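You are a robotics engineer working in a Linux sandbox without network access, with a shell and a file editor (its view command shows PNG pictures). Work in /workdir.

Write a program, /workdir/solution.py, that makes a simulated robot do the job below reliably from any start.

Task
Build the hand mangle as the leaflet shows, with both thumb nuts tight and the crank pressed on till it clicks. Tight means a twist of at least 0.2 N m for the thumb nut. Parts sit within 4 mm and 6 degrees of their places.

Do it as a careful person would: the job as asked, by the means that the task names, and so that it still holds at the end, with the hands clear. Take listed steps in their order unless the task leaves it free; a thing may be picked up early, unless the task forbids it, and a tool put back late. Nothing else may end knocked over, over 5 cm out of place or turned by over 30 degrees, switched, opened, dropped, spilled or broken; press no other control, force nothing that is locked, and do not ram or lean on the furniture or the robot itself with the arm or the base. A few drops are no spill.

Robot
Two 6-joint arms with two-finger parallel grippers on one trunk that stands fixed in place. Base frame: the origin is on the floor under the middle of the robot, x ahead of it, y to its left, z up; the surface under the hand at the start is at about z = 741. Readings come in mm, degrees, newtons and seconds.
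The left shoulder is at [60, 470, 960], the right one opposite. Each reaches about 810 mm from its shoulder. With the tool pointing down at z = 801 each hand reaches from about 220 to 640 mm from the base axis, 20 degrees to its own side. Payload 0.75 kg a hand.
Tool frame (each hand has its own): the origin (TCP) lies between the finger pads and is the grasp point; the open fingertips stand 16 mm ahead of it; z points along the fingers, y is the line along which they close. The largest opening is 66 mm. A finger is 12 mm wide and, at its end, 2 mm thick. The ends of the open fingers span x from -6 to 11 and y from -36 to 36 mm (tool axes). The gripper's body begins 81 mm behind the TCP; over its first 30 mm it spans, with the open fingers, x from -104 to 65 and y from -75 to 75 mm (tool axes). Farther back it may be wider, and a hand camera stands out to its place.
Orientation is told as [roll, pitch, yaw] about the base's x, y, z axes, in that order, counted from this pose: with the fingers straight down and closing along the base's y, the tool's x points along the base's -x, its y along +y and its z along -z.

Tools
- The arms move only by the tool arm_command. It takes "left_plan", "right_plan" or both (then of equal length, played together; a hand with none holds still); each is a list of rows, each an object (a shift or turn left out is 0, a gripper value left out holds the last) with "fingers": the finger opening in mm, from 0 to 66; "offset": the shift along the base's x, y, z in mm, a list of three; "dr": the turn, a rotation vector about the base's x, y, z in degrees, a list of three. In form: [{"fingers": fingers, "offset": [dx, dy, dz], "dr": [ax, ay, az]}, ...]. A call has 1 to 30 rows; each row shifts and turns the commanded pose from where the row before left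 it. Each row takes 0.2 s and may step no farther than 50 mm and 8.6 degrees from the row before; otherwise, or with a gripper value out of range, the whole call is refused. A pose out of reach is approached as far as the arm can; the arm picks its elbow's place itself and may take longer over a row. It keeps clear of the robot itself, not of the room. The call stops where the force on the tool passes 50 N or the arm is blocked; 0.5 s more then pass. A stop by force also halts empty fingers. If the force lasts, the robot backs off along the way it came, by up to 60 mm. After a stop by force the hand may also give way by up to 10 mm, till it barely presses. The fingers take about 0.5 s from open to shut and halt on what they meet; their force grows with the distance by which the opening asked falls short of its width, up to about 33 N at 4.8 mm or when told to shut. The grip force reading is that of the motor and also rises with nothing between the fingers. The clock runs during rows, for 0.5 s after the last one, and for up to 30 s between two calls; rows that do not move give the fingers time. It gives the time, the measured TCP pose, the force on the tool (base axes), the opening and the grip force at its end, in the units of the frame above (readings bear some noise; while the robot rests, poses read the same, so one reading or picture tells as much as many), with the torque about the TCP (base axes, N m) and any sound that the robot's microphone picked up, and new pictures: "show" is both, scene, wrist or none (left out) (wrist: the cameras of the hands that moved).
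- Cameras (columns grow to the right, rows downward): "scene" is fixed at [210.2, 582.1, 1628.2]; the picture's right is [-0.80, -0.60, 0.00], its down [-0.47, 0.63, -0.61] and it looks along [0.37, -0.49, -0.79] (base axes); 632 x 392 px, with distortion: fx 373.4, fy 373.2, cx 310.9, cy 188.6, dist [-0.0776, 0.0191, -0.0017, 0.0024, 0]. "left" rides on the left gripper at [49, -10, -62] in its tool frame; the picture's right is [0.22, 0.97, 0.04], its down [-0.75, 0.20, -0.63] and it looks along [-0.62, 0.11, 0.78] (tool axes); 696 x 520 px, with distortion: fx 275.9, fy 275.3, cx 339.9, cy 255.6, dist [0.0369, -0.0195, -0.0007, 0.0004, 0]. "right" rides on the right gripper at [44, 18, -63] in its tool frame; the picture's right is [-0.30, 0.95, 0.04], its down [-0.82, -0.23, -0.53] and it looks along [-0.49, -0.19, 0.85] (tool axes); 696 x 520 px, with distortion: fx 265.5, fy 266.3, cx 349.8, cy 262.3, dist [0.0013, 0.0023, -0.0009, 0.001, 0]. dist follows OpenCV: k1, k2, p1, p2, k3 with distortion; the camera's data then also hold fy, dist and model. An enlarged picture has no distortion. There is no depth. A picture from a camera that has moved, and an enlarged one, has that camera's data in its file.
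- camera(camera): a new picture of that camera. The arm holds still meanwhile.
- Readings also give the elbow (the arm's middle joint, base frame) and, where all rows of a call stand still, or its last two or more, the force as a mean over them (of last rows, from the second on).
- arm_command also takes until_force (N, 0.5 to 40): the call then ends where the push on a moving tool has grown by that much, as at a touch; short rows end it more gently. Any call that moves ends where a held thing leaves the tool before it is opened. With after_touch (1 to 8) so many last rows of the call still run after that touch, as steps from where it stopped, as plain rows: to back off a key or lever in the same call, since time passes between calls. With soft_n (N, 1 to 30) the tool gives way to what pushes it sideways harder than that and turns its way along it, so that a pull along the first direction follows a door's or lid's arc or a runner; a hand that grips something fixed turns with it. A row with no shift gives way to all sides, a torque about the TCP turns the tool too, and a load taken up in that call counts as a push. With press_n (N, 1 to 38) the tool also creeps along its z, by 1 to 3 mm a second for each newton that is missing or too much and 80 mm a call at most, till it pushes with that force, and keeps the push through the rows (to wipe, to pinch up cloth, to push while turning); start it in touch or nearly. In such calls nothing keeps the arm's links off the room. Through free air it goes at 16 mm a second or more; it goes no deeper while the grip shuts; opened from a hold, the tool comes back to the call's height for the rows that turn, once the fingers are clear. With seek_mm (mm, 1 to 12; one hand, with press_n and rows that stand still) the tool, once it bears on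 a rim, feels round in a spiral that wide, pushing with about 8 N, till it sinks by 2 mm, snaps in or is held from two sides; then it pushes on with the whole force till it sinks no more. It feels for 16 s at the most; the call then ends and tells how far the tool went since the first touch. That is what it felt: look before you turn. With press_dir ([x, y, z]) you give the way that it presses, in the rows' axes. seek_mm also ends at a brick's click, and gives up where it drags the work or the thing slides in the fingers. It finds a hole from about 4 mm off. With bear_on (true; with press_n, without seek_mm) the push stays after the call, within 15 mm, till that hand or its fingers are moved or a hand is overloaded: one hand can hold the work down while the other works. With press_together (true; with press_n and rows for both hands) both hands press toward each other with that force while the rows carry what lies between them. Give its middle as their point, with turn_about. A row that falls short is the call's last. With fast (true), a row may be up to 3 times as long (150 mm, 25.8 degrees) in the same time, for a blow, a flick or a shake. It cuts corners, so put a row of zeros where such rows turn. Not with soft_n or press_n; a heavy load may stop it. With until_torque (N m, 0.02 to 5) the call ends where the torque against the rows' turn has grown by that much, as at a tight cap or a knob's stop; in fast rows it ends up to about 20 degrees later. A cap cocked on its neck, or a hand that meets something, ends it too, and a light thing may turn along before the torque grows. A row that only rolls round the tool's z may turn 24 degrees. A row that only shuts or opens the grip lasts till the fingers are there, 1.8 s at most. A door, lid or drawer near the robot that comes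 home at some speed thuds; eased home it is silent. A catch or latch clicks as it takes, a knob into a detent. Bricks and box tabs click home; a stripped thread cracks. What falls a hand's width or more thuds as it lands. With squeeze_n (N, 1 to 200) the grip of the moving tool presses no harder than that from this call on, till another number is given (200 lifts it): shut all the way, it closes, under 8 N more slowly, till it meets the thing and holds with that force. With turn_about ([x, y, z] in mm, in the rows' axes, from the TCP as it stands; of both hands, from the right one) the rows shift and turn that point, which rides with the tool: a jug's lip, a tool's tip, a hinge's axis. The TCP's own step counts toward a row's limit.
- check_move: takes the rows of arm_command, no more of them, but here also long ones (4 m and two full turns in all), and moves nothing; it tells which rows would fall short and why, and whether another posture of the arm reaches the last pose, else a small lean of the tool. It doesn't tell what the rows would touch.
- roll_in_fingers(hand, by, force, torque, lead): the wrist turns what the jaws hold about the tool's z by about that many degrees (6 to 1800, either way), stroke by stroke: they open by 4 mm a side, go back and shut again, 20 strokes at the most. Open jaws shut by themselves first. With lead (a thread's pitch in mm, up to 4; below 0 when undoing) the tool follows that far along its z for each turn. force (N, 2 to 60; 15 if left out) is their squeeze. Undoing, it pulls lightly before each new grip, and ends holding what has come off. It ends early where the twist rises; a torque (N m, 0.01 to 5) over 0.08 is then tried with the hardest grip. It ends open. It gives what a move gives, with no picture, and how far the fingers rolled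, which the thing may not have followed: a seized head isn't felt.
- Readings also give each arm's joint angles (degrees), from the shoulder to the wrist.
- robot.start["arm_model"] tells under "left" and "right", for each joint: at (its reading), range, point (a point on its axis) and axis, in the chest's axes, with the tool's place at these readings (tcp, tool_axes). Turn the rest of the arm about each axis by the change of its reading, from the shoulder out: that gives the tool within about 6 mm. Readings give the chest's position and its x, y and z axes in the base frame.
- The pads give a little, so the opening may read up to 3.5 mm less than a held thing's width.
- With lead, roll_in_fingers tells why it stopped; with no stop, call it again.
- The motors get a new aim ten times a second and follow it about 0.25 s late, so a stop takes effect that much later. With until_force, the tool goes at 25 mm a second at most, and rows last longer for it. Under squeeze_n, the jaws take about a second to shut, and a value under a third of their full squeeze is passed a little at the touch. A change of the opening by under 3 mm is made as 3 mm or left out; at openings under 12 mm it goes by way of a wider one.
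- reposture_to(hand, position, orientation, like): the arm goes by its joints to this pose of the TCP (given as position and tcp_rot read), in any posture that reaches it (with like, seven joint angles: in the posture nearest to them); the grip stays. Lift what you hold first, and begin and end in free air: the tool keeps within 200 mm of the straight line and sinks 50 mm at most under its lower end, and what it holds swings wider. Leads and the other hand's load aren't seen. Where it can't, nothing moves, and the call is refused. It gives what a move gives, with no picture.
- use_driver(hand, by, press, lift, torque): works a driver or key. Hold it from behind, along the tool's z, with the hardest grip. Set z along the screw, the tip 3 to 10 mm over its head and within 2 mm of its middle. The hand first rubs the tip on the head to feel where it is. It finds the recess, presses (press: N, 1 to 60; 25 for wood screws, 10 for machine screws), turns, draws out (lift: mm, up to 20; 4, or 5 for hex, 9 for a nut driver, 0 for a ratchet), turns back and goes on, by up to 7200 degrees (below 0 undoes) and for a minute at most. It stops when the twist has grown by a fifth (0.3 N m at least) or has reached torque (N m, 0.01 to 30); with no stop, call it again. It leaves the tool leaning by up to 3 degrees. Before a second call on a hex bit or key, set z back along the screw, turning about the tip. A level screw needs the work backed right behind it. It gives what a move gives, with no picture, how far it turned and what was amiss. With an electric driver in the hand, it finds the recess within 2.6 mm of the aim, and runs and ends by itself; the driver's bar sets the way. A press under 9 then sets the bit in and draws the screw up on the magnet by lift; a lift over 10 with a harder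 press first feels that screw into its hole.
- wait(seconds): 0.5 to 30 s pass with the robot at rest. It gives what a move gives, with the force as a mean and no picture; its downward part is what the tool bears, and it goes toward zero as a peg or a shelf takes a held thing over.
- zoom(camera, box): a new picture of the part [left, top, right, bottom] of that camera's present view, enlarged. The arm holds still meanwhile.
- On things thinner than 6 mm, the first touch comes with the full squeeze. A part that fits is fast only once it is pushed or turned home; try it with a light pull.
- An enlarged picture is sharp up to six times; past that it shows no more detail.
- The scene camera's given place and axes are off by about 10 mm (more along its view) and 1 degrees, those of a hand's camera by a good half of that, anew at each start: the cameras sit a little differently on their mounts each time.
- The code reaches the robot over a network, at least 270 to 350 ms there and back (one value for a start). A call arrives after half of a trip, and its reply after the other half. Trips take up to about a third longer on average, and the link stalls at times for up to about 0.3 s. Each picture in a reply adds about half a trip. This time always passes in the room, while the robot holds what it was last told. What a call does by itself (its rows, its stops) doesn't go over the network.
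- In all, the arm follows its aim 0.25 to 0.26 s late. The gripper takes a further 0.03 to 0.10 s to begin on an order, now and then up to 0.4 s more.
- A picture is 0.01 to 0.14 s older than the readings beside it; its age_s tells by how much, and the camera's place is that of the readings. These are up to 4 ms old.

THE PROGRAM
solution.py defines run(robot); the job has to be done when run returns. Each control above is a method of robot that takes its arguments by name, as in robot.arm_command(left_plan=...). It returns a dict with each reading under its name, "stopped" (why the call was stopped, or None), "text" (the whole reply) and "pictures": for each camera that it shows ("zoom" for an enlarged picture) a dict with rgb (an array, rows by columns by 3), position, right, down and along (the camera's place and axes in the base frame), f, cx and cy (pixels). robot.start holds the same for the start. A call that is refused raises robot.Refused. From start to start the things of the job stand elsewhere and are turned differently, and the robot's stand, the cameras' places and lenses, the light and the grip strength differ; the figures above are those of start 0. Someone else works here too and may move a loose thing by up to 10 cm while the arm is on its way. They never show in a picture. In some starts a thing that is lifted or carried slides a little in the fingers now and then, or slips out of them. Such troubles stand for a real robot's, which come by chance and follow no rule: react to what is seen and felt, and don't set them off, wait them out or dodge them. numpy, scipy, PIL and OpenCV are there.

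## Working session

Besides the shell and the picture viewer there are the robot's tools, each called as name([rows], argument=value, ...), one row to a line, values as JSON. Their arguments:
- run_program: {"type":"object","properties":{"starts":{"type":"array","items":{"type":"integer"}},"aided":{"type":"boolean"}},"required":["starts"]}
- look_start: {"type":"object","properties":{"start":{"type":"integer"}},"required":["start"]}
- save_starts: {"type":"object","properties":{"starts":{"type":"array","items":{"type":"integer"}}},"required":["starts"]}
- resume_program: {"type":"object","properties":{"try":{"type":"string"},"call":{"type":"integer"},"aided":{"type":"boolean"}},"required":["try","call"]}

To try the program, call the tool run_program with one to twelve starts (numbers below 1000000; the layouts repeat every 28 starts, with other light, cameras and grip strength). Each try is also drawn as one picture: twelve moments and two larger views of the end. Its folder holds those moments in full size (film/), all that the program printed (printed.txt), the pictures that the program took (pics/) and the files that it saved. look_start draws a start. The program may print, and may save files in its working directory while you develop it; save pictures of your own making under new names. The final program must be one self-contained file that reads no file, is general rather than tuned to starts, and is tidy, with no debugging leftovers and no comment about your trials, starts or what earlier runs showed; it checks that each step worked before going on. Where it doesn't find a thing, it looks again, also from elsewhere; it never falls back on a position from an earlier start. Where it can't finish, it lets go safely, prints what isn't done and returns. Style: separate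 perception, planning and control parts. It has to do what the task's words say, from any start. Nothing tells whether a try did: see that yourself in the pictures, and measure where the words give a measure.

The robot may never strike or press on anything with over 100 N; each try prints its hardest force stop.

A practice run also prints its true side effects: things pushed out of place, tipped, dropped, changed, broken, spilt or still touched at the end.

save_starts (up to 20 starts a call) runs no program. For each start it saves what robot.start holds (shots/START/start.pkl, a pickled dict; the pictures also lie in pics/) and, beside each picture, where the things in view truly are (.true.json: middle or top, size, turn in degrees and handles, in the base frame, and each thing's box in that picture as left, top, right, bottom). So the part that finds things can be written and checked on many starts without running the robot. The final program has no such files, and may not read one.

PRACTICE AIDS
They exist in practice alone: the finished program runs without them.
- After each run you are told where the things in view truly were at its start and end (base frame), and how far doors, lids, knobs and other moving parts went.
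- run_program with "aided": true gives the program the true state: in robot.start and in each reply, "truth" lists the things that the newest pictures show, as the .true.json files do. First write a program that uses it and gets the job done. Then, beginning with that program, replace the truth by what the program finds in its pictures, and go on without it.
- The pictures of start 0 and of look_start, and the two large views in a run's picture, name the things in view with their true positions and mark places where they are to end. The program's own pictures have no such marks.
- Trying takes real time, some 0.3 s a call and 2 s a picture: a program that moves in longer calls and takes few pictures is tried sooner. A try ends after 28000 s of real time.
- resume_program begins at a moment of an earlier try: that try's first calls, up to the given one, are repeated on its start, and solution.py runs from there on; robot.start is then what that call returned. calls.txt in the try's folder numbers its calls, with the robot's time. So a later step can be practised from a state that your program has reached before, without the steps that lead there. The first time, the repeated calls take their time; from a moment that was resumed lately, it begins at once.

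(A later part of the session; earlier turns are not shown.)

```bash
cd /workdir && cat src/b2_parts.py src/e2_hand.py src/e3_scene.py
```

```text
# =============================================================================
# Model of the mangle
#
# The base's frame has x to the right and y to the back, as seen from the feed
# side, and its origin in the middle of its underside.
# =============================================================================

POST_X, POST_Y, POST_TOP, AXLE_Y = 117.0, 33.0, 209.0, 5.0
BOARD, PEG, GROOVE = 6.0, 14.0, 6.35


def base_shape():
    shape = Shape().block((-149.5, -64.5, 1), (149.5, 64.5, 11.5))
    for side in (-1, 1):
        shape.rod((-146, side * 62.5, 9.5), (146, side * 62.5, 9.5), 2.5, sides=0.6, ends=(0, 0), solid=False)
        shape.rod((side * 147.5, -61, 9.5), (side * 147.5, 61, 9.5), 2.5, sides=0.6, ends=(0, 0), solid=False)
        pedestal, pillar, rib = side * POST_X, side * 55, AXLE_Y + side * 31.5
        shape.box((pedestal - 16.85, -14.8, 12), (pedestal + 16.85, 52.7, 44))
        shape.rectangle((pedestal, POST_Y, 44), 7.3, 7.3, 2)
        shape.block((pillar - 7.5, -58.3, 12), (pillar + 7.5, -41.7, 84))
        for x, y in itertools.product((pillar - 6, pillar + 6), (-56.8, -43.2)):
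            shape.rod((x, y, 14), (x, y, 82), 2, sides=0.5, ends=(0, 0), solid=False)
        shape.rod((pillar, -50, 84), (pillar, -50, 95), 4, ends=(0.5, 0)).circle((pillar, -50, 97), Z, 2.8, 2)
        shape.box((side * 78.5 - 1.5, -14, 12), (side * 78.5 + 1.5, 26, 17), 0.4, 0, 0.4)
        shape.box((-30, rib - 1.5, 12), (30, rib + 1.5, 17), 0.4, 0, 0.4)
    return shape


def pan_shape():
    def rim(half_x, half_y, radius, z):
        return [(sx * (half_x - radius) + radius * np.cos(angle), sy * (half_y - radius) + radius * np.sin(angle), z)
                for k, (sx, sy) in enumerate([(1, 1), (-1, 1), (-1, -1), (1, -1)])
                for angle in (k + np.arange(4) / 3) * np.pi / 2]

    shape = Shape().path(rim(75, 28, 4, 19.5), closed=True).path(rim(73.7, 26.7, 2.7, 19.5), 0.5, closed=True)
    shape.path(rim(74.5, 27.5, 4, 1), closed=True).block((-73, -26, 0), (73, 26, 1.5))
    for side in (-1, 1):
        shape.block((-72, side * 27 - 0.8, 1), (72, side * 27 + 0.8, 19))
        shape.block((side * 74 - 0.8, -25, 1), (side * 74 + 0.8, 25, 19))
    return shape


def post_shape():
    shape = Shape().box((-7, -7, 2.5), (7, 7, 172)).rectangle((0, 0, 0), 5.2, 5.2, 0.5).rectangle((0, 0, 175), 5.65, 5.65)
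    shape.block((-5.2, -5.2, 0), (5.2, 5.2, 175)).rod((0, 0, 175), (0, 0, 192), 4, ends=(0, 0))
    return shape.rod((0, 0, 192), (0, 0, 195), 4, 3, ends=(0, 2))


def bearing_shape(height, grooves):
    """The origin is under the square hole; grooves names the faces that have one by their heights."""
    shape, groove, radius = Shape(), AXLE_Y - POST_Y, GROOVE
    shape.block((-15, -46, 0), (15, groove - radius, height)).block((-15, groove + radius, 0), (15, 18, height))
    shape.block((-15, -46, radius * (0 in grooves)), (15, 18, height - radius * (height in grooves)))
    for z, inward in ((0, 1), (height, -1)):
        shape.rectangle((0, 0, z), 7.75, 7.75, 2)
        spans = [(-46, groove - radius), (groove + radius, 18)] if z in grooves else [(-46, 18)]
        for near, far in spans:
            shape.rectangle((0, (near + far) / 2, z), 15, (far - near) / 2)
        for x in (-15, 15):
            arc = [(x, groove + radius * np.cos(a), z + inward * radius * np.sin(a)) for a in np.linspace(0, np.pi, 9)]
            shape.path(arc, z in grooves)
    for x, y in itertools.product((-15, 15), (-46, 18)):
        shape.path([(x, y, 0), (x, y, height)])
    return shape


def roller_shape(right_end):
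    shape = Shape().rod((-84.5, 0, 0), (84.5, 0, 0), 22, sides=0.6)
    for side, end in ((-1, 134), (1, right_end)):
        shape.rod((side * 84.5, 0, 0), (side * 100, 0, 0), 9)
        shape.rod((side * 100, 0, 0), (side * (end - 1), 0, 0), 6, sides=1.5, ends=(0.5, 1.5))
    return shape


def spring_shape():
    shape = Shape().rod((0, 0, 1), (0, 0, 27), 14, sides=0.7)
    return shape.circle((0, 0, 27.5), Z, 11.5).circle((0, 0, 0.5), Z, 11.5).block((-1, -1, 0), (1, 1, 28))


def bar_shape():
    shape = Shape().box((-135, -14, 0), (135, 14, 14))
    for x, z in itertools.product((-POST_X, POST_X), (0, 14)):
        shape.rectangle((x, 0, z), 8, 8, 2)
    return shape


def shelf_shape():
    shape = Shape().box((-70, -24, 0), (70, 24, 15))
    for x, z in itertools.product((-55, 55), (0, 15)):
        shape.circle((x, 0, z), Z, 4.85, 2)
    return shape


def washer_shape():
    shape = Shape().rod((0, 0, 0.5), (0, 0, 3.5), 13).block((-1, -1, 0), (1, 1, 4))
    return shape.circle((0, 0, 3.7), Z, 4.7).circle((0, 0, 0.3), Z, 4.7)


def nut_shape():
    shape = Shape().rod((0, 0, 5), (0, 0, 18), 13.4, ends=(0.7, 1)).rod((0, 0, 0), (0, 0, 5), 9, ends=(0.7, 0))
    return shape.circle((0, 0, 18), Z, 4.1, 1.5).circle((0, 0, 0), Z, 4.1, 1.5)


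def crank_shape():
    """The origin is in the mouth of the socket, x runs along the hub, and the arm hangs down."""
    shape = Shape().rod((0, 0, 0), (21.7, 0, 0), 12).box((14.7, -6.6, -65), (21.2, 6.6, -10), top=0)
    shape.rod((21.2, 0, -57.5), (50, 0, -57.5), 7, 9.7, ends=(1, 0))
    return shape.rod((50, 0, -57.5), (66.2, 0, -57.5), 9.7, 7.2, ends=(0, 1))


def left_board_shape():
    return Shape().box((-140, -165, 0), (140, 165, BOARD), sides=0, foot=0.5)


def right_board_shape():
    shape = Shape().box((-130, -165, 0), (130, 165, BOARD), 0.6, 0, 0.3).box((88, 118, BOARD), (102, 142, 20))
    for x in (-100, -35):
        shape.box((x - 16, 114, BOARD), (x + 16, 146, 32))
    for x in (30, 95):
        shape.rod((x, -75, BOARD), (x, -75, PEG), 6, sides=0, ends=(0, 0))
    return shape


def leaflet_shape():
    sheet = [(-210, 0, 0), (210, 0, 0), (210, 128, 271), (-210, 128, 271)]
    return Shape().path(sheet, closed=True).body(sheet + [(-210, 200, 0), (210, 200, 0)])


def table_shape():
    """The origin is in the middle of the front edge; the second body is the corner that the washing tub takes up."""
    shape = Shape().path([(-598, 500, 0), (-598, 0, 0), (598, 0, 0), (598, 500, 0)])
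    return shape.block((-598, 0, -100), (598, 700, 0)).block((-650, 385, 0), (-300, 700, 140))


@dataclass
class Pinch:
    """A way to hold a part: the fingers close along the axis, their tips some depth beyond the point."""
    point: tuple
    axis: np.ndarray
    width: float
    depth: float
    cost: float = 0.0


@dataclass(eq=False)
class Kind:
    """What is known of a kind of thing.

    colour is its brightness, red against green, and blue against green: logarithms, with the base's paint as zero.
    downs are the directions that can point down as it rests, the usual one first.
    likenesses are the turns after which it looks nearly the same, and mark is a piece that tells them apart.
    notches are points at which a pad could wedge.
    """
    name: str
    shape: Shape
    colour: tuple = None
    mass: float = 0.0
    downs: tuple = (-Z,)
    symmetries: tuple = (np.eye(4),)
    pinches: tuple = ()
    likenesses: tuple = ()
    mark: Shape = None
    notches: tuple = ()

    def rest(self, down):
        """The pose in which it rests over the origin."""
        T = pose(rotation=Rotation.align_vectors([-Z], [unit(down)])[0].as_matrix())
        points = apply(T, self.shape.vertices)
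        return shift(*-(points.min(0) + points.max(0))[:2] / 2, -points[:, 2].min()) @ T

    def span(self, down):
        """The turn after which it looks the same, resting that way."""
        return 2 * np.pi / sum(angle_between(S[:3, :3] @ down, down) < 0.01 for S in self.symmetries)

    @cached_property
    def axle(self):
        """The axis about which it is round, or zeros."""
        return unit(rotation_vector(self.symmetries[1])) if len(self.symmetries) >= 24 else np.zeros(3)

    def alike(self, T, near):
        """Of the poses that look the same as T, the one that is turned least against another."""
        return max((T @ S for S in self.symmetries), key=lambda option: (option[:3, :3] * near[:3, :3]).sum())

    @cached_property
    def grips(self):
        """A pinch for each family of grips, and the tool's pose in the part's frame by family and symmetry."""
        pinches, poses = [], []
        for pinch, side, angle in itertools.product(self.pinches, (1, -1), np.arange(0, 360, 7.5) * DEG):
            u, v = across(pinch.axis)
            ahead = np.cos(angle) * u + np.sin(angle) * v
            axes = np.c_[np.cross(side * pinch.axis, ahead), side * pinch.axis, ahead]
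            grip = pose(pinch.point, axes) @ shift(-PAD_MIDDLE, 0, pinch.depth - FINGERTIP)
            if any(abs(apply(inverse(grip), notch)[0] - PAD_MIDDLE) < 4 and apply(inverse(grip), notch)[2] < FINGERTIP + 2 for notch in self.notches):
                continue
            if not poses or np.abs(np.array(poses) - grip).max((2, 3)).min() > 1e-3:
                pinches.append(pinch)
                poses.append(np.array(self.symmetries) @ grip)
        return pinches, np.array(poses)


def repeats(axis, count, flip=None, height=0.0):
    """The symmetries of a thing that repeats round an axis, and may also be turned over about another at some height."""
    turns = [turn(axis, 2 * np.pi * k / count) for k in range(count)]
    return turns if flip is None else turns + [T @ turn(flip, np.pi, height * Z) for T in turns]


def bearing_kind(name, height, grooves, colour):
    pinches = [Pinch((0, y, height - 10), X, 30, 4, cost) for y, cost in ((-28, 0.1), (-36, 0.1), (-14, 0.1))]
    pinches += [Pinch((0, -38, height - 7), X, 30, 2, 1), Pinch((0, -14, 10), X, 30, 4, 1), Pinch((0, -14, height / 2), Z, height, 6, 2)]
    likenesses = [turn(axis, np.pi, np.array([0, -14, height / 2])) for axis in ((Z,) if len(grooves) == 2 else (X, Y, Z))]
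    mark = Shape()
    for y in (AXLE_Y - POST_Y - GROOVE, AXLE_Y - POST_Y + GROOVE):
        mark.path([(-13, y, grooves[-1]), (13, y, grooves[-1])])
    return Kind(name, bearing_shape(height, grooves), colour, 0.001 * height, (-Z, Z, X, -X, Y, -Y),
                repeats(Z, 1, Y if len(grooves) == 2 else None, height / 2), pinches, likenesses, mark,
                [(0, AXLE_Y - POST_Y, z) for z in grooves])


TABLE = Kind('table', table_shape())
LEAFLET = Kind('leaflet', leaflet_shape())
LEFT_BOARD = Kind('left board', left_board_shape(), symmetries=repeats(Z, 2))
RIGHT_BOARD = Kind('right board', right_board_shape())
BOARDS = (RIGHT_BOARD, LEFT_BOARD)
FLOORS = (TABLE, *BOARDS)
FIXTURES = (LEAFLET, *FLOORS)
BASE = Kind('base', base_shape(), (0, 0, 0), pinches=[Pinch((x, y, 33), X, 33.7, 5) for x in (-POST_X, POST_X) for y in (-4, 12)])
FLAT = (BASE, *FIXTURES)
PAN = Kind('drip pan', pan_shape(), (-0.15, 0.29, 0.02), 0.05, (-Z, Z, Y), repeats(Z, 2),
           [Pinch((0, 0, 14), Y, 56, 4), Pinch((74.3, 0, 12), X, 2, 4, 2.5)])
POST = Kind('square post', post_shape(), (-0.2, 0.38, -0.14), 0.1, (-Z, X), repeats(Z, 4),
            [Pinch((0, 0, z), X, 14, 8, cost) for z, cost in ((160, 0.5), (130, 0.2), (100, 0))])
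BEECH = bearing_kind('beech bearing', 33, (33,), (0.05, 0.46, -0.27))
RED = bearing_kind('red bearing', 44, (0, 44), (-0.55, 1.02, -0.07))
BLACK = bearing_kind('black bearing', 23, (0,), (-0.55, 0.27, 0.08))
LONG_ROLLER = Kind('long axle roller', roller_shape(162), (0.5, 0.28, 0), 0.53, (-Z,), repeats(X, 24),
                   [Pinch((x, 0, 0), Y, 44, 10, abs(x) / 8) for x in (-15, 0, 15)],
                   [turn(Z, np.pi)], Shape().rod((138, 0, 0), (161, 0, 0), 6, ends=(0, 1)))
SHORT_ROLLER = Kind('short axle roller', roller_shape(134), (0.5, 0.28, 0), 0.5, (-Z,), repeats(X, 24, Z),
                    [Pinch((x, 0, 0), Y, 44, 10, x / 8) for x in (0, 15)])
SPRING = Kind('pressure spring', spring_shape(), (-0.17, 0.3, 0.06), 0.02, (-Z, X), repeats(Z, 24, X, 14),
              [Pinch((0, 0, 14), X, 28, 7)])
BAR = Kind('top bar', bar_shape(), (-0.15, -0.02, -0.01), 0.1, (-Z, Y), repeats(Z, 2, X, 7),
           [Pinch((x, 0, 7), Y, 28, 3, (x / 40) ** 2) for x in (0, 25, 50, 75)])
WASHER = Kind('washer', washer_shape(), (0.3, 0.42, -0.75), 0.01, (-Z,), repeats(Z, 24, X, 2),
              [Pinch((0, 0, 2), X, 26, 4), Pinch((0, 0, 2), X, 26, 1.5, 1)])
NUT = Kind('thumb nut', nut_shape(), (-0.5, 0.27, 0.09), 0.02, (-Z, Z, X), repeats(Z, 24),
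           [Pinch((0, 0, 12), X, 27, 5)], [turn(X, np.pi, 9 * Z)], Shape().circle((0, 0, 0), Z, 9))
SHELF = Kind('feed shelf', shelf_shape(), (0.3, 0.41, -0.23), 0.06, (-Z, Y), repeats(Z, 2, X, 7.5),
             [Pinch((x, 0, 8), Y, 48, 2, abs(x) / 40) for x in (-50, -25, 0, 25, 50)])
CRANK = Kind('crank', crank_shape(), (-0.25, 0.05, 0), 0.04, ((-0.03, -1, -0.07), (-0.03, 1, -0.07), (-0.96, 0, -0.27)),
             pinches=[Pinch((18, 0, -28), X, 6.5, 5), Pinch((44, 0, -57.5), Z, 18.5, 4, 3), Pinch((6, 0, 0), Z, 24, 4, 4)])
STOCK = [LEAFLET, *BOARDS, POST, POST, LONG_ROLLER, SHORT_ROLLER, BAR, PAN, SHELF, *2 * [RED, BEECH, BLACK, WASHER, NUT, SPRING], CRANK]


@dataclass(eq=False)
class Seat:
    """Where a part goes on the base, and the shift that would take it just clear of there.

    guide is the kind of part that it meets first; entries are the poses, against its place, in which it can be let go.
    """
    kind: Kind
    place: np.ndarray
    way: np.ndarray
    guide: Kind = None
    entries: tuple = (np.eye(4),)


def leaflet_steps():
    """The seats of each step, in the leaflet's order."""
    def pair(kind, z, *entries):
        return [Seat(kind, shift(x, POST_Y, z), (POST_TOP - z) * Z, POST, *entries) for x in (-POST_X, POST_X)]

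    def roller(kind, z, bearing):
        return [Seat(kind, shift(0, AXLE_Y, z), 9 * Z, bearing)]

    pan = Seat(PAN, shift(0, AXLE_Y, 12), 5 * Z)
    posts = [Seat(POST, shift(x, POST_Y, POST_TOP - 195), (239 - POST_TOP) * Z) for x in (-POST_X, POST_X)]
    bar = Seat(BAR, shift(0, POST_Y, 172), (POST_TOP - 172) * Z, POST)
    crank = Seat(CRANK, shift(149.5, AXLE_Y, 77), 13 * X, LONG_ROLLER, [turn(X, angle * DEG) for angle in range(-120, 121, 30)])
    shelf = Seat(SHELF, shift(0, -50, 84), 13 * Z, None, [shift(z=4) @ turn(X, 12 * DEG)])
    return [[pan], posts, pair(BEECH, 44), roller(LONG_ROLLER, 77, BEECH), pair(RED, 77), roller(SHORT_ROLLER, 121, RED),
            pair(BLACK, 121), pair(SPRING, 144), [bar], pair(WASHER, 186, [shift(z=3)]), pair(NUT, 190, [shift(z=18)]), [crank], [shelf]]
# =============================================================================
# Perception: the scene as the robot knows it
# =============================================================================

def tool_reading(reply, name):
    return pose(reply[name + '_position'], Rotation.from_euler('xyz', reply[name + '_tcp_rot'], degrees=True).as_matrix() @ DOWNWARD)


def camera_reading(data):
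    return pose(data['position'], Rotation.from_matrix(np.transpose([data['right'], data['down'], data['along']])).as_matrix())


class Hand:
    """Where a hand and its camera truly are, given the readings of its arm."""

    OFFSETS = np.array([1.0, 0.5, 0.5, 2.7, 2.0, 2.3]) * DEG
< truncated lines 299-345 >
...tool.pose
        fit = fit_pose([Picture(mean, self.camera.pose)], self.gripper.outline(self.opening), tool, tool[:3, 3],
                       self.estimate.freedom(self.tool, self.camera, tool[:3, 3]))
        if fit.match < 0.6:
            raise Trouble(f"the {self.name} camera doesn't show its fingers")
        self.estimate.absorb(self.tool, self.camera, fit, errors(0.15, 0.25))
        self.gripper = Gripper(self.camera.local)


class Shot(Picture):
    """A picture from a hand's camera."""

    def __init__(self, hand, data):
        self.hand = hand
        self.reading = hand.linkage.joints(camera_reading(data) @ inverse(hand.mount))
        super().__init__(data, None, hand.screens())
        self.fits = {}
        self.renew()

    def renew(self):
        self.camera = self.hand.tool_at(self.reading) @ self.hand.camera.local

    def sight(self, shape, T):
        """How well it would show a placed shape."""
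        points = apply(T, corners(shape.vertices.min(0), shape.vertices.max(0)))
        return self.shows(points).mean() * self.focal[0] / norm(self.eye - points.mean(0))


class Thing(Frame):
    def __init__(self, kind, parent, T):
        super().__init__(parent, inverse(parent.pose) @ T)
        self.kind = kind
        self.seat = self.holder = None

    @property
    def loose(self):
        return self.kind not in FLAT and self.seat is None

    @property
    def middle(self):
        return apply(self.pose, self.kind.shape.middle)

    @property
    def solids(self):
        return self.kind.shape.placed(self.pose)

    @property
    def skin(self):
        return apply(self.pose, self.kind.shape.skin)

    def correct(self, error):
        axle = self.kind.axle
        super().correct(np.r_[error[:3], error[3:] - error[3:] @ axle * axle])

    def leeway(self):
        """Columns of twists by which it may move all at once: in the fingers, in its seat or on the table."""
        middle, sway = self.middle, min(8.0, 500 / self.kind.shape.radius)
        if self.holder:
            tool = self.holder.tool.pose
            basis = freedom(middle, (4, 2, 4), (sway / 2, 9, sway / 2), apply(tool, (PAD_MIDDLE, 0, 10)), tool)
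        elif self.seat:
            basis = freedom(middle, 2.5, np.array([0.4, 0.4, 0.8]) * sway)
        else:
            basis = freedom(middle, (8, 8, 1.5 * self.loose), np.array([0.3 * self.loose, 0.3 * self.loose, 1]) * sway)
        axle = self.pose[:3, :3] @ self.kind.axle
        basis[3:] -= np.outer(axle, axle @ basis[3:])
        return basis
class Scene:
    """The hands, the table and the things on it."""

    SEEN = 0.5
    FLOOR = errors(0.3, 0.1)
    LOW, HIGH = np.array([190, -720]), np.array([840, 640])

    def __init__(self, start):
        self.estimate = Estimate()
        self.hands = {name: Hand(name, start, self.estimate) for name in ('left', 'right')}
        self.top = self.estimate.add(Frame(None, shift(z=741)), errors((0, 0, 10), (0.1, 0.1, 0)))
        self.things = []

    @property
    def level(self):
        return self.top.pose[2, 3]

    def the(self, kind):
        return next(thing for thing in self.things if thing.kind is kind)

    def add(self, kind, T, doubt):
        self.things.append(self.estimate.add(Thing(kind, self.top, T), doubt))
        return self.things[-1]

    def solids(self, *without):
        return [solid for thing in self.things if thing not in without for solid in thing.solids]

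    def bodies(self, *without):
        """The solids that stand out from the table and the boards."""
        return [solid for thing in self.things if thing not in without for solid in thing.solids[thing.kind in FLOORS:]]

    def unsettle(self, thing, share):
        """Allows for a thing having moved by a share of its leeway."""
        self.estimate.loosen(thing, thing.middle, share * thing.leeway())

    def grasp(self, hand, thing, grip, pinch):
        """From now on the thing moves with the hand, whose fingers have centred it."""
        self.estimate.hand_over(thing, hand.tool)
        hand.held, hand.grip, hand.pinch, thing.holder, thing.seat = thing, grip, pinch, hand, None
        thing.local = shift(y=-apply(thing.local @ grip, (PAD_MIDDLE, 0, FINGERTIP - pinch.depth))[1]) @ thing.local
        self.unsettle(thing, 0.3 + hand.skew / (12 * DEG))

    def release(self, hand, T, seat=None):
        """From now on the held thing rests near this pose, on the table or in a seat."""
        thing = hand.held
        self.estimate.hand_over(thing, self.the(BASE) if seat else self.top)
        hand.held, thing.holder, thing.seat = None, None, seat
        thing.local = inverse(thing.parent.pose) @ T
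        self.unsettle(thing, 0.4)

    def refit(self, shot, thing, least=20, jumpy=False):
        """Corrects the estimate by what a picture shows of a thing: True if seen, False if missed, None if out of view.

        A jumpy thing is also looked for within its leeway.
        """
        shape, pivot, camera = thing.kind.shape, thing.middle, shot.hand.camera
        shot.hand.follow(shot.reading)
        shot.renew()
        screens = self._in_the_way(self.bodies(thing), [shot], pivot, shape.radius)
        basis = 1.3 * self.estimate.freedom(thing, camera, pivot)
        fit = fit_pose([shot], shape, thing.pose, pivot, basis, screens)
        if fit.count < least:
            return None
        if jumpy and fit.match < 0.8:
            wide = np.c_[basis, thing.leeway()]
            other = fit_pose([shot], shape, thing.pose, pivot, np.linalg.cholesky(wide @ wide.T), screens, 4)
            if other.count > 0.7 * fit.count and other.match > max(fit.match, self.SEEN) + 0.08:
                self.unsettle(thing, 1)
                fit = other
        if fit.match > self.SEEN:
            shot.fits[thing] = fit.placed(inverse(shot.camera))
            self.estimate.absorb(thing, camera, fit, self.FLOOR)
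            shot.renew()
        return bool(fit.match > self.SEEN)

    def observe(self, shot, *wanted):
        """Takes in a picture from the work; returns those of the wanted things that it should show but doesn't."""
        hand, base = shot.hand, self.the(BASE)
        if hand.held:
            self.unsettle(hand.held, 0.1)
        near = [thing for thing in self.things if thing.kind not in FLAT and norm(thing.skin - hand.tool.pose[:3, 3], axis=1).min() < 110]
        missed = []
        for thing in dict.fromkeys([base, *wanted, *near]):
            if self.refit(shot, thing, 60 if thing is base else 20, thing in wanted) is False:
                missed.append(thing)
        return [thing for thing in missed if thing in wanted]

    def recheck(self, shots):
        """Looks for the base and the loose things anew, and forgets those that have gone."""
        def stays(thing):
            self.unsettle(thing, 0.2)
            views = sorted(shots, key=lambda shot: -shot.sight(thing.kind.shape, thing.pose))[:4]
            verdicts = [self.refit(shot, thing) for shot in views]
            return verdicts.count(True) >= verdicts.count(False)

        base = self.the(BASE)
        if not stays(base):
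            field = EdgeField(shots, self.LOW, self.HIGH, self.level, 4)
            base.local = inverse(self.top.pose) @ field.scan(BASE.shape, np.eye(4), 2 * np.pi)[0][1]
            self.unsettle(base, 1)
            if not stays(base):
                raise Lost("the base isn't to be seen")
        gone = [thing for thing in self.things if thing.loose and not thing.holder and not stays(thing)]
        self.things = [thing for thing in self.things if thing not in gone]

    def settle(self, shots):
        """Works the estimate out anew from the fits in pictures of a scene that stood still."""
        for _ in range(2):
            self.estimate.restart()
            for shot in shots:
                shot.hand.follow(shot.reading)
                for thing, fit in shot.fits.items():
                    shot.renew()
                    self.estimate.absorb(thing, shot.hand.camera, fit.placed(shot.camera), self.FLOOR)
        for shot in shots:
            shot.renew()

    def calibrate(self, shots):
        """Finds the base, and from its many views how far the arms' readings are off."""
        shape = BASE.shape
        ahead = upright(*(self.LOW + self.HIGH) / 2, self.level, np.pi / 2)
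        for first in sorted(shots, key=lambda shot: -shot.sight(shape, ahead)):
            T = EdgeField([first], self.LOW, self.HIGH, self.level, 5).scan(shape, np.eye(4), 2 * np.pi)[0][1]
            fit = fit_pose([first], shape, T, T[:3, 3], freedom(T[:3, 3], 12, 3))
            if fit.match > 0.62:
                break
        else:
            raise Trouble("the base isn't to be seen")
        base = self.add(BASE, upright(*fit.pose[:2, 3], self.level, yaw_of(fit.pose)), errors((40, 40, 0), (0, 0, 8)))
        for shot in sorted(shots, key=lambda shot: (shot is not first, -shot.sight(shape, base.pose))):
            self.refit(shot, base, 60)
        self.settle(shots)
        for hand in self.hands.values():
            own = [shot for shot in shots if shot.hand is hand and shot.fits]
            if len(own) < 4:
                raise Trouble(f'the {hand.name} camera shows the base too seldom')
            hand.paint = self._tint(own, apply(base.pose, shape.core))

    @staticmethod
    def _tint(shots, points, screens=()):
        tints = []
        for shot in shots:
            seen = shot.shows(points, screens)
            if seen.mean() > 0.4:
                tints.append(np.log(np.median(shot.sample(shot.rgb, shot.pixels(points[seen])), 0) + 8) - shot.hand.paint)
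        return np.median(tints, 0) if tints else np.full(3, np.nan)

    def _off_colour(self, shots, kind, T, screens):
        """What to take off a fit's match for a colour that isn't the kind's."""
        red, green, blue = self._tint(shots, apply(T, kind.shape.core), screens)
        if kind.colour is None or np.isnan(green):
            return 0.0
        return 0.02 * max(0.0, norm((np.r_[green, red - green, blue - green] - kind.colour) / (0.3, 0.12, 0.16)) ** 2 - 4)

    @staticmethod
    def _in_the_way(solids, shots, centre, radius):
        """The solids that may hide something of a ball from these pictures."""
        centres = np.reshape([solid.ball[0] for solid in solids], (-1, 3))
        radii = np.array([solid.ball[1] for solid in solids])
        near = np.zeros(len(solids), bool)
        for shot in shots:
            line = centre - shot.eye
            share = np.clip((centres - shot.eye) @ line / (line @ line), 0, 1)
            near |= norm(shot.eye + share[:, None] * line - centres, axis=1) < radii + radius
        return list(itertools.compress(solids, near))

    def _try_out(self, shots, kind, T, others, least):
        """The fit of a kind of thing near a pose, turned round as it fits best, and its merit."""
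        shape, pivot = kind.shape, apply(T, kind.shape.middle)
        shots = sorted(shots, key=lambda shot: -shot.sight(shape, T))[:5]
        screens = self._in_the_way(others, shots, pivot, shape.radius)
        off_colour = self._off_colour(shots, kind, T, screens)
        if off_colour > 0.85 - least or any(solid.distance(apply(T, shape.core)).min() < -2 for solid in screens):
            return None, 0.0
        basis = freedom(pivot, (4, 4, 0), (0, 0, 2)) if kind in FLAT else freedom(pivot, (2, 2, 1.2), min(6, 200 / shape.radius))
        fits = [fit_pose(shots, shape, T, pivot, basis, screens, 1)]
        if fits[0].match - off_colour < least - 0.12:
            return None, 0.0
        fits += [fit_pose(shots, shape, fits[0].pose @ likeness, pivot, basis / 2, screens, 0) for likeness in kind.likenesses]
        merits = np.array([fit.match - off_colour - 0.2 * ((fit.pose @ inverse(T))[2, 2] < 0) for fit in fits])
        for number, fit in enumerate(fits if kind.mark else ()):
            mark = refine_pose(shots, kind.mark, fit.pose, fit.pose, pivot, basis / 9, screens + shape.placed(fit.pose), (3,))
            merits[number] += (mark.match - 0.3) * mark.count / (mark.count + 10)
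        best = fits[merits.argmax()]
        return (best, merits.max()) if best.match - off_colour > least else (None, 0.0)

    def search(self, field, kind, hard, instead=None, near=None):
        """The best fit of a kind of thing where no known thing is, or None; instead names a thing that has gone.

        A hard search tries more places and all the ways in which it can lie, and is content with less.
        """
        boards = [thing for thing in self.things if thing.kind in BOARDS]
        shape, others = kind.shape, self.bodies(instead, *(boards if kind in (POST, WASHER) else ()))
        if kind in BOARDS:
            others = [board.solids[0] for board in boards]
        heights = (0,) if kind in FLAT else (0, BOARD, PEG) if kind is WASHER else (0, BOARD)
        least = 0.15 if kind in FIXTURES else 0.47 if hard or shape.radius > 60 else 0.62
        best, most = None, 0.0
        for number, down in enumerate(kind.downs[:None if hard else 1]):
            tries = 16 if hard and not number else 4
            for score, T in field.scan(shape, kind.rest(down), kind.span(down), heights, tries, others, near):
                score -= 0.1 * bool(number)
                if score + 0.8 + 0.4 * bool(kind.mark) > most:
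                    fit, merit = self._try_out(field.pictures, kind, T, others, least)
                    if fit and score + merit > most:
                        best, most = fit, score + merit
        return best

    def take_stock(self, shots, kinds):
        """Adds what the pictures show of these kinds beyond the known things; returns those that are still missing."""
        missing = list((Counter(kinds) - Counter(thing.kind for thing in self.things)).elements())
        for hard in (False, False, True):
            if not missing:
                break
            fine = EdgeField(shots, self.LOW, self.HIGH, self.level, known=self.bodies())
            coarse = fine.regridded((100, -800), (1000, 800), 4)
            for kind in list(missing):
                fit = self.search(coarse if kind.shape.radius > 120 else fine, kind, hard)
                if fit:
                    missing.remove(kind)
                    fixed = kind in FIXTURES
                    doubt = errors((8, 8, 0), (0, 0, 2)) if fixed else errors(2, min(4, 100 / kind.shape.radius))
                    thing = self.add(kind, fit.pose, doubt)
                    for shot in sorted(shots, key=lambda shot: -shot.sight(kind.shape, fit.pose))[:0 if fixed else 5]:
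                        self.refit(shot, thing)
        return missing

    def find_table(self, shots):
        field = EdgeField(shots, (100, -850), (1000, 850), self.level, 5, self.solids())
        near = np.mean([self.the(kind).middle for kind in BOARDS], 0) + 130 * X
        T = field.scan(TABLE.shape, shift(y=-350), 2 * np.pi, near=(near, 110))[0][1]
        self.add(TABLE, T, errors())
```

```bash
cd /workdir && sed -n 14,66p src/e2_hand.py; cat src/f1_plan.py src/f2_plan.py
```

```text
    """Where a hand and its camera truly are, given the readings of its arm."""

    OFFSETS = np.array([1.0, 0.5, 0.5, 2.7, 2.0, 2.3]) * DEG
    WOBBLE = errors(0.8, 0.15)

    def __init__(self, name, start, estimate):
        self.name, self.estimate = name, estimate
        self.linkage = Linkage(np.add(start['arm_model'][name]['point'][1], start['chest position']))
        reading = tool_reading(start, name)
        self.mount = inverse(reading) @ camera_reading(start['pictures'][name])
        self.joints = estimate.add(Joints(self.linkage, self.linkage.joints(reading)), self.OFFSETS)
        self.tool = estimate.add(Frame(self.joints, np.eye(4)), self.WOBBLE)
        self.camera = estimate.add(Frame(self.tool, self.mount), errors((4, 4, 7), 0.45))
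        self.gripper = Gripper(self.mount)
        self.opening = start[name + '_gripper_width']
        self.held = self.grip = self.pinch = None
        self.paint = np.zeros(3)

    def follow(self, reading):
        """Takes in a new reading of the posture."""
        keep = np.exp(-norm(reading - self.joints.reading) / (40 * DEG))
        self.estimate.fade(self.tool, keep, self.WOBBLE)
        self.tool.local = blend(np.eye(4), self.tool.local, keep)
        self.joints.reading = reading

    def posture(self, tool):
        """The reading at which the tool truly has this pose."""
        return self.linkage.joints(tool @ inverse(self.tool.local)) - self.joints.offsets

    def tool_at(self, reading):
        return self.linkage.tool(reading + self.joints.offsets) @ self.tool.local

    @property
    def skew(self):
        """The angle between the pads and the faces that they hold."""
        return angle_between((self.held.local @ self.grip)[:3, 1], Y)

    def bulk(self):
        """Balls that cover the hand and what it holds, in the tool's frame."""
        skin = apply(self.held.local, self.held.kind.shape.skin) if self.held else np.zeros((0, 3))
        return np.r_[self.gripper.balls(self.opening), np.pad(skin, ((0, 0), (0, 1)))]

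    def screens(self):
        """The fingers in the camera's frame."""
        return [finger.placed(inverse(self.camera.local)) for finger in self.gripper.fingers(self.opening, 1.0)]

    def align_camera(self, pictures):
        """Finds how the camera sits from the fingers, which alone stay sharp in the mean of several pictures."""
        mean = dict(pictures[0], rgb=np.mean([data['rgb'] for data in pictures], 0, np.float32).astype(np.uint8))
        tool = self.tool.pose
        fit = fit_pose([Picture(mean, self.camera.pose)], self.gripper.outline(self.opening), tool, tool[:3, 3],
                       self.estimate.freedom(self.tool, self.camera, tool[:3, 3]))
        if fit.match < 0.6:
# =============================================================================
# Planning: clearance and grips
# =============================================================================

STANDOFF = 75.0
HEADROOM = 18.0


class Room:
    """What hands and carried parts have to keep clear of."""

    FAR = 25.0

    def __init__(self, scene, *without, extra=()):
        self.level = scene.level
        self.boards = [thing.solids[0] for thing in scene.things if thing.kind in BOARDS]
        self.bodies = [*STAND, *scene.bodies(*without), *extra]

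    @classmethod
    def gaps(cls, centres, radii, solids):
        """For each set of balls, its least gap to the solids."""
        sets, count = centres.shape[:2]
        centres, radii = centres.reshape(-1, 3), np.tile(radii, sets)
        order = np.argsort(centres[:, 2] - radii)
        centres, radii = centres[order], radii[order]
        lows, highs = (centres - radii[:, None] - cls.FAR).T.copy(), (centres + radii[:, None] + cls.FAR).T.copy()
        gaps = np.full(sets, cls.FAR)
        for solid in solids:
            low, high = solid.box
            n = np.searchsorted(lows[2], high[2])
            near = np.flatnonzero((lows[0, :n] < high[0]) & (highs[0, :n] > low[0]) & (lows[1, :n] < high[1]) & (highs[1, :n] > low[1]))
            if len(near):
                np.minimum.at(gaps, order[near] // count, solid.distance(centres[near]) - radii[near])
        return gaps

    def clearance(self, hand, tools, balls):
        """For each tool pose, how far the balls on it and the forearm keep from the bodies, and from the floors."""
        centres = (tools[:, :3, :3] @ balls[:, :3].T + tools[:, :3, 3:]).transpose(0, 2, 1)
        joints = hand.linkage.chain(hand.linkage.joints(tools))[1]
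        forearm = joints[:, 3:4] + np.array([[0.15], [0.3], [0.5]]) * (joints[:, 2:3] - joints[:, 3:4])
        centres, radii = np.concatenate([centres, forearm], 1), np.r_[balls[:, 3], 34, 34, 34]
        floors = np.minimum((centres[..., 2] - radii).min(1) - self.level, self.gaps(centres, radii, self.boards))
        return self.gaps(centres, radii, self.bodies), floors


def shortfall(value, wanted, least):
    """A cost that is 0 at the wanted value, 1 at the least one and infinite below that."""
    return np.where(value < least, np.inf, (np.maximum(wanted - value, 0) / (wanted - least)) ** 2)


def lean_of(directions):
    return np.arccos(np.clip(-directions[..., 2], -1, 1))


@lru_cache(maxsize=None)
def family_costs(gripper, kind):
    """What each family of grips costs by itself; infinite where the part is in the hand's way."""
    pinches, grips = kind.grips
    balls = np.array([gripper.balls(pinch.width + 8) for pinch in pinches])
    centres = balls[..., :3] @ grips[:, 0, :3, :3].transpose(0, 2, 1) + grips[:, :1, :3, 3]
    clear = Room.gaps(centres, balls[0, :, 3], kind.shape.solids) > 2
    return np.where(clear, [pinch.cost for pinch in pinches], np.inf)


@dataclass(eq=False)
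class Stop:
    """A pose at which a part is taken or left, and the shift that takes it clear of there.

    play is how much wider than the part the fingers open; skew turns and tilts them against it.
    """
    pose: np.ndarray
    way: np.ndarray
    toll: float = 0.0
    seat: Seat = None
    play: float = 14.0
    skew: tuple = (0.0, 0.0)

    def opening(self, pinch):
        return float(np.clip(pinch.width + self.play, 13, WIDEST))

    def tools(self, grips):
        tools = self.pose @ grips
        if any(self.skew):
            tips = tools[:, :3] @ (PAD_MIDDLE, 0, FINGERTIP - 4, 1)
            tilts = Rotation.from_rotvec(self.skew[1] * unit(np.cross(Z, tools[:, :3, 1]))).as_matrix()
            tools[:, :3, 3] -= tips
            tools[:, :3] = spins(2, self.skew[0]) @ tilts @ tools[:, :3]
            tools[:, :3, 3] += tips
        return tools


class Grips:
    """The grips on a part by family and symmetry; if it is held, the last family is the present grip, which is judged mildly."""

    def __init__(self, scene, thing):
        self.kind, self.hands = thing.kind, list(scene.hands.values())
        self.pinches, self.poses = thing.kind.grips
        self.own = np.array([family_costs(hand.gripper, thing.kind) / 2 for hand in self.hands])
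        self.holders = np.array([hand.held is thing for hand in self.hands])
        self.grace = np.r_[np.zeros(len(self.pinches)), 1]
        for hand in itertools.compress(self.hands, self.holders):
            self.pinches = [*self.pinches, hand.pinch]
            self.poses = np.r_[self.poses, [np.array(thing.kind.symmetries) @ inverse(thing.local)]]
            self.own = np.c_[self.own, np.where(self.holders, 0.0, np.inf)]

    def present(self):
        costs = np.full((*self.own.shape, self.poses.shape[1]), np.inf)
        costs[self.holders, -1, 0] = 0
        return np.concatenate(costs)

    def costs(self, stop, room=None):
        """What the grips cost at a stop, with a row for each hand and family; without a room only reach counts."""
        return np.concatenate([self._costs(hand, own, stop, room) for hand, own in zip(self.hands, self.own)])

    def _costs(self, hand, own, stop, room):
        costs = np.repeat(own[:, None], self.poses.shape[1], 1)
        downward = self.poses[..., :3, :3].transpose(0, 1, 3, 2) @ -stop.pose[2, :3]
        costs[(downward[..., 2] < -0.05) | (np.abs(downward[..., 1]) > (1.1 if stop.seat else 0.5))] = np.inf
        if norm(stop.pose[:3, 3] - hand.linkage.shoulder) > 830 + self.kind.shape.radius:
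            costs[:] = np.inf
        lifts = [shift(*(share * stop.way + HEADROOM * unit(stop.way))) for share in (1, 0.6, 0.2)]

        def reach(tools, families):
            slack = Linkage.slack(hand.posture(tools))
            good = slack > 0.2
            if good.any():
                others = np.array([lifts[0] @ tools[good], tools[good] @ shift(z=-STANDOFF)])
                slack[good] = np.minimum(slack[good], Linkage.slack(hand.posture(others)).min(0))
            slack += 0.4 * self.grace[families]
            view = lean_of(tools[:, :3, :3] @ unit(-hand.gripper.lens))
            reserve = 1 - hand.linkage.burden(hand.posture(tools), self.kind.mass)
            return (3 * shortfall(slack, 1.7, 0.7) + 6 * shortfall(reserve, 0.12, -0.12)
                    + (lean_of(tools[:, :3, 2]) / (55 * DEG)) ** 2 + (view / (60 * DEG)) ** 4)

        def crowding(tools, families):
            gaps, openings = np.zeros((2, len(tools))), np.array([stop.opening(self.pinches[family]) for family in families])
            for opening in np.unique(openings):
                alike = tools[openings == opening]
                path = np.concatenate([alike @ shift(z=-back) for back in (0, 20, 45, STANDOFF)] + [lift @ alike for lift in lifts])
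                gaps[:, openings == opening] = np.reshape(room.clearance(hand, path, hand.gripper.balls(opening)), (2, -1, len(alike))).min(1)
            bodies, floors = gaps + 2.5 * self.grace[families]
            return 4 * shortfall(bodies + 3 * bool(stop.seat), 12, 2) + 2 * shortfall(floors, 5, -1)

        for rule in (reach, crowding) if room else (reach,):
            left = np.isfinite(costs)
            if left.any():
                costs[left] += rule(stop.tools(self.poses[left]), np.nonzero(left)[0])
        return costs
# =============================================================================
# Planning: carrying parts, by way of the table where one grip won't do
# =============================================================================

class FloorMap:
    """For each cell of the table, the height of the floor and how far it runs on level and free."""

    CELL = 3.0
    LOW, SIZE = np.array([150, -750]), (500, 230)

    def __init__(self, scene, bodies):
        self.height = np.zeros(self.SIZE, np.float32)
        for solid in (scene.the(kind).solids[0] for kind in FLOORS):
            self._paint(solid, solid.box[1][2])
        for solid in bodies:
            self._paint(solid, 0)
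        self.free = sum(self.CELL * cv2.distanceTransform(np.uint8(self.height == height), cv2.DIST_L2, 5)
                        for height in np.unique(self.height)[1:])

    def _paint(self, solid, height):
        cells = np.rint((solid.vertices[:, :2] - self.LOW) / self.CELL).astype(np.int32)
        cv2.fillConvexPoly(self.height, cv2.convexHull(cells), float(height))

    def cells(self, points):
        cells = np.clip(np.rint((points[..., :2] - self.LOW) / self.CELL).astype(int), 0, np.array(self.SIZE[::-1]) - 1)
        return cells[..., 1], cells[..., 0]


def footprint(points):
    """Points that cover the shadow of a set of points."""
    hull = points[ConvexHull(points[:, :2]).vertices] * (1, 1, 0)
    rim = np.concatenate([np.linspace(a, b, int(norm(b - a) / 12) + 1, endpoint=False) for a, b in zip(hull, np.roll(hull, 1, 0))])
    return np.concatenate([hull.mean(0) + share * (rim - hull.mean(0)) for share in (1, 0.6, 0.2)])


def free_stops(scene, thing, bodies):
    """Poses in which a part can be put down: for each turn of it, the roomiest one in each patch of the table."""
    kind = thing.kind
    chocks = [scene.the(LEFT_BOARD).solids[0]] if kind.shape.radius < 60 else []
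    floor = FloorMap(scene, [*bodies, *chocks])
    usual = any(angle_between(thing.pose[:3, :3] @ S[:3, :3] @ kind.downs[0], -Z) < 0.7 for S in kind.symmetries)
    patches = np.array(list(itertools.product(range(230, 680, 56), range(-616, 616, 56), [0])))
    places = patches[:, None] + np.array(list(itertools.product(range(0, 56, 14), range(0, 56, 14), [0])))
    stops = []
    for number, down in enumerate(kind.downs[1:] if kind is POST else kind.downs[:1 if usual else None]):
        for yaw in np.arange(0, kind.span(down) - 0.01, (15 if kind.shape.radius > 60 else 30) * DEG):
            rest = turn(Z, yaw) @ kind.rest(down)
            free = floor.free[floor.cells(places[:, :, None] + footprint(apply(rest, kind.shape.vertices)))].min(2)
            for patch, gaps in zip(places, free):
                if gaps.max() >= 12:
                    place = patch[gaps.argmax()]
                    toll = 5 + 2 * shortfall(gaps.max(), 30, 12) + 3 * bool(number)
                    stops.append(Stop(shift(*place[:2], floor.height[floor.cells(place)]) @ rest, 12 * Z, toll))
    return stops


@dataclass
class Carry:
    """One pick and put: grip is the tool's pose on the part, goal the part's pose as it is left."""
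    hand: Hand
    pinch: Pinch
    grip: np.ndarray
    source: Stop
    stop: Stop
    goal: np.ndarray

    def tool(self, T):
        """The tool's pose for taking the part where it has this pose."""
        return T @ inverse(self.source.pose) @ self.source.tools(self.grip[None])[0]


def origins(thing):
    """The ways to take a part from where it lies: squarely, with little play, or askew."""
    way = (30 if thing.kind is POST else 15) * Z
    skews = [skew for skew in itertools.product((0, -20, 20, -38, 38), (0, -12, 12, -22, 22)) if any(skew)]
    return [Stop(thing.pose, way), Stop(thing.pose, way, 2, play=7),
            *(Stop(thing.pose, way, 5 + (yaw / 20) ** 2 + (tilt / 12) ** 2, None, 18 + 0.4 * abs(yaw), (yaw * DEG, tilt * DEG))
              for yaw, tilt in skews)]


def plan_carries(scene, thing, goals, future=(), goal_room=None, direct=False):
    """The cheapest carries that bring a part to one of the goals, and their cost.

    The search is a shortest path over stops; a stop's clearance is only worked out once a path leads through it.
    Given solids that will be there in future, the part is first put down clear of them.
    """
    grips, room, later = Grips(scene, thing), Room(scene, thing), Room(scene, thing, extra=future)
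    starts = origins(thing)[:1 if thing.holder else None]
    stops, first, last = [*starts, *goals], len(starts), len(starts) + len(goals)
    exact = {0: grips.present()} if thing.holder else {}
    detour = bool(future) or bool(thing.holder and thing.holder.skew > 7 * DEG)
    costs = []

    def cheapest(most):
        table, tolls = np.array(costs), np.array([stop.toll for stop in stops])
        reached = np.where(np.arange(len(stops)) < first, tolls, np.inf)
        paths, best = [[] for _ in stops], (np.inf, [])
        for length in range(most):
            sources = (reached[:, None] + table).argmin(0)
            totals = reached[sources] + table[sources, np.arange(table.shape[1])] + table
            reached = totals.min(1) + tolls
            paths = [paths[sources[way]] + [(sources[way], way, end)] for end, way in enumerate(totals.argmin(1))]
            end = first + reached[first:last].argmin()
            if length >= detour and reached[end] < best[0]:
                best = (reached[end], paths[end])
            reached[:last] = np.inf
        return best

    def search(most):
        costs.extend(exact[n].min(1) if n in exact else grips.costs(stops[n]).min(1) + 0.4 for n in range(len(costs), len(stops)))
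        while True:
            cost, path = cheapest(most)
            unchecked = {n for source, _, end in path for n in (source, end)} - set(exact)
            if not unchecked:
                return cost, path
            for n in unchecked:
                exact[n] = grips.costs(stops[n], room if n < first else (goal_room or room) if n < last else later)
                costs[n] = exact[n].min(1)

    cost, path = search(1)
    if not direct and cost > np.min(costs[:first]) + np.min(costs[first:]) + 6:
        stops += free_stops(scene, thing, later.bodies)
        if thing.kind is LONG_ROLLER and not thing.holder:
            stops.append(Stop(turn(Z, np.pi, thing.pose[:3, 3]) @ thing.pose, 15 * Z, 4))
        cost, path = search(4)
    carries = []
    for source, way, end in path:
        hand, family = divmod(way, len(grips.pinches))
        taken, left = (grips.poses[family, exact[n][way].argmin()] for n in (source, end))
        carries.append(Carry(grips.hands[hand], grips.pinches[family], taken, stops[source], stops[end], stops[end].pose @ left @ inverse(taken)))
    return carries, cost


def seat_stops(base, seat):
    return [Stop(base @ seat.place @ entry, base[:3, :3] @ (seat.way - entry[:3, 3]), norm(rotation_vector(entry)), seat, 5)
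            for entry in seat.entries]


def plan_base_shift(scene):
    """Where to slide the base so that the arms reach its top well and can bear the rollers there, and the loose parts that lie in the way."""
    base = scene.the(BASE)
    loose = [thing for thing in scene.things if thing.loose]
    room = Room(scene, *(thing for thing in scene.things if thing.kind not in FIXTURES))
    floor, points = FloorMap(scene, room.bodies), footprint(BASE.shape.vertices)
    least = min(floor.free[floor.cells(apply(base.pose, points))].min(), 9)
    into_table = inverse(scene.the(TABLE).pose)

    def strain(T):
        left, right = (apply(inverse(T), hand.linkage.shoulder) for hand in scene.hands.values())
        excess = [(norm(left - (-POST_X, POST_Y, 430)) - 595) / 20, (norm(right - (POST_X, POST_Y, 430)) - 595) / 25,
                  (norm(left[:2] - (0, AXLE_Y)) - 560) / 18, (120 - apply(into_table @ T, (0, -65, 0))[1]) / 25]
        return (np.maximum(excess, 0) ** 2).sum()

    options = []
    for x, y, yaw in itertools.product(range(-200, 41, 10), range(-80, 161, 10), np.arange(-24, 25, 4) * DEG):
        T = moved(base.pose, np.array([x, y, 0, 0, 0, yaw]), base.pose[:3, 3])
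        if floor.free[floor.cells(apply(T, points))].min() >= least:
            options.append((strain(T) + 2 + np.hypot(x, y) / 100 + abs(yaw) * 3, T))
    best = (strain(base.pose), base.pose, [])
    for cost, T in sorted(options, key=lambda option: option[0]):
        if cost > best[0]:
            break
        way = np.concatenate([apply(blend(base.pose, T, share), points) for share in (0.25, 0.5, 0.75)])
        if floor.free[floor.cells(way)].min() >= least - FloorMap.CELL:
            lane = base_lane(base.pose, T)
            blocking = [thing for thing in loose if lane.distance(apply(thing.pose, thing.kind.shape.skin)).min() < 0]
            best = min(best, (cost + 0.6 * len(blocking), T, blocking), key=lambda option: option[0])
    return best[1:]


def base_lane(*poses):
    """The space that the base needs to slide between these poses."""
    return Solid(np.concatenate([apply(T, corners((-156, -78, -20), (156, 72, 60))) for T in poses]))


def plan_base_grips(scene, goal):
    """For each hand, a carry that holds the base by the pedestal on its side."""
    base = scene.the(BASE)
    grips, room = Grips(scene, base), Room(scene, base)
    source, stop = Stop(base.pose, Z), Stop(goal, Z)
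    sides = np.sign([pinch.point[0] for pinch in grips.pinches])
    carries = []
    for number, (hand, side) in enumerate(zip(grips.hands, (-1, 1))):
        costs = (grips.costs(source, room) + grips.costs(stop, Room(scene, base))).reshape(2, -1)[number]
        family = np.where(sides == side, costs, np.inf).argmin()
        if sides[family] != side or np.isinf(costs[family]):
            raise Trouble(f"the {hand.name} hand can't take hold of the base")
        carries.append(Carry(hand, grips.pinches[family], grips.poses[family, 0], source, stop, goal))
        room.bodies += [solid.placed(carries[-1].tool(base.pose)) for solid in hand.gripper.solids(WIDEST)]
    return carries
```

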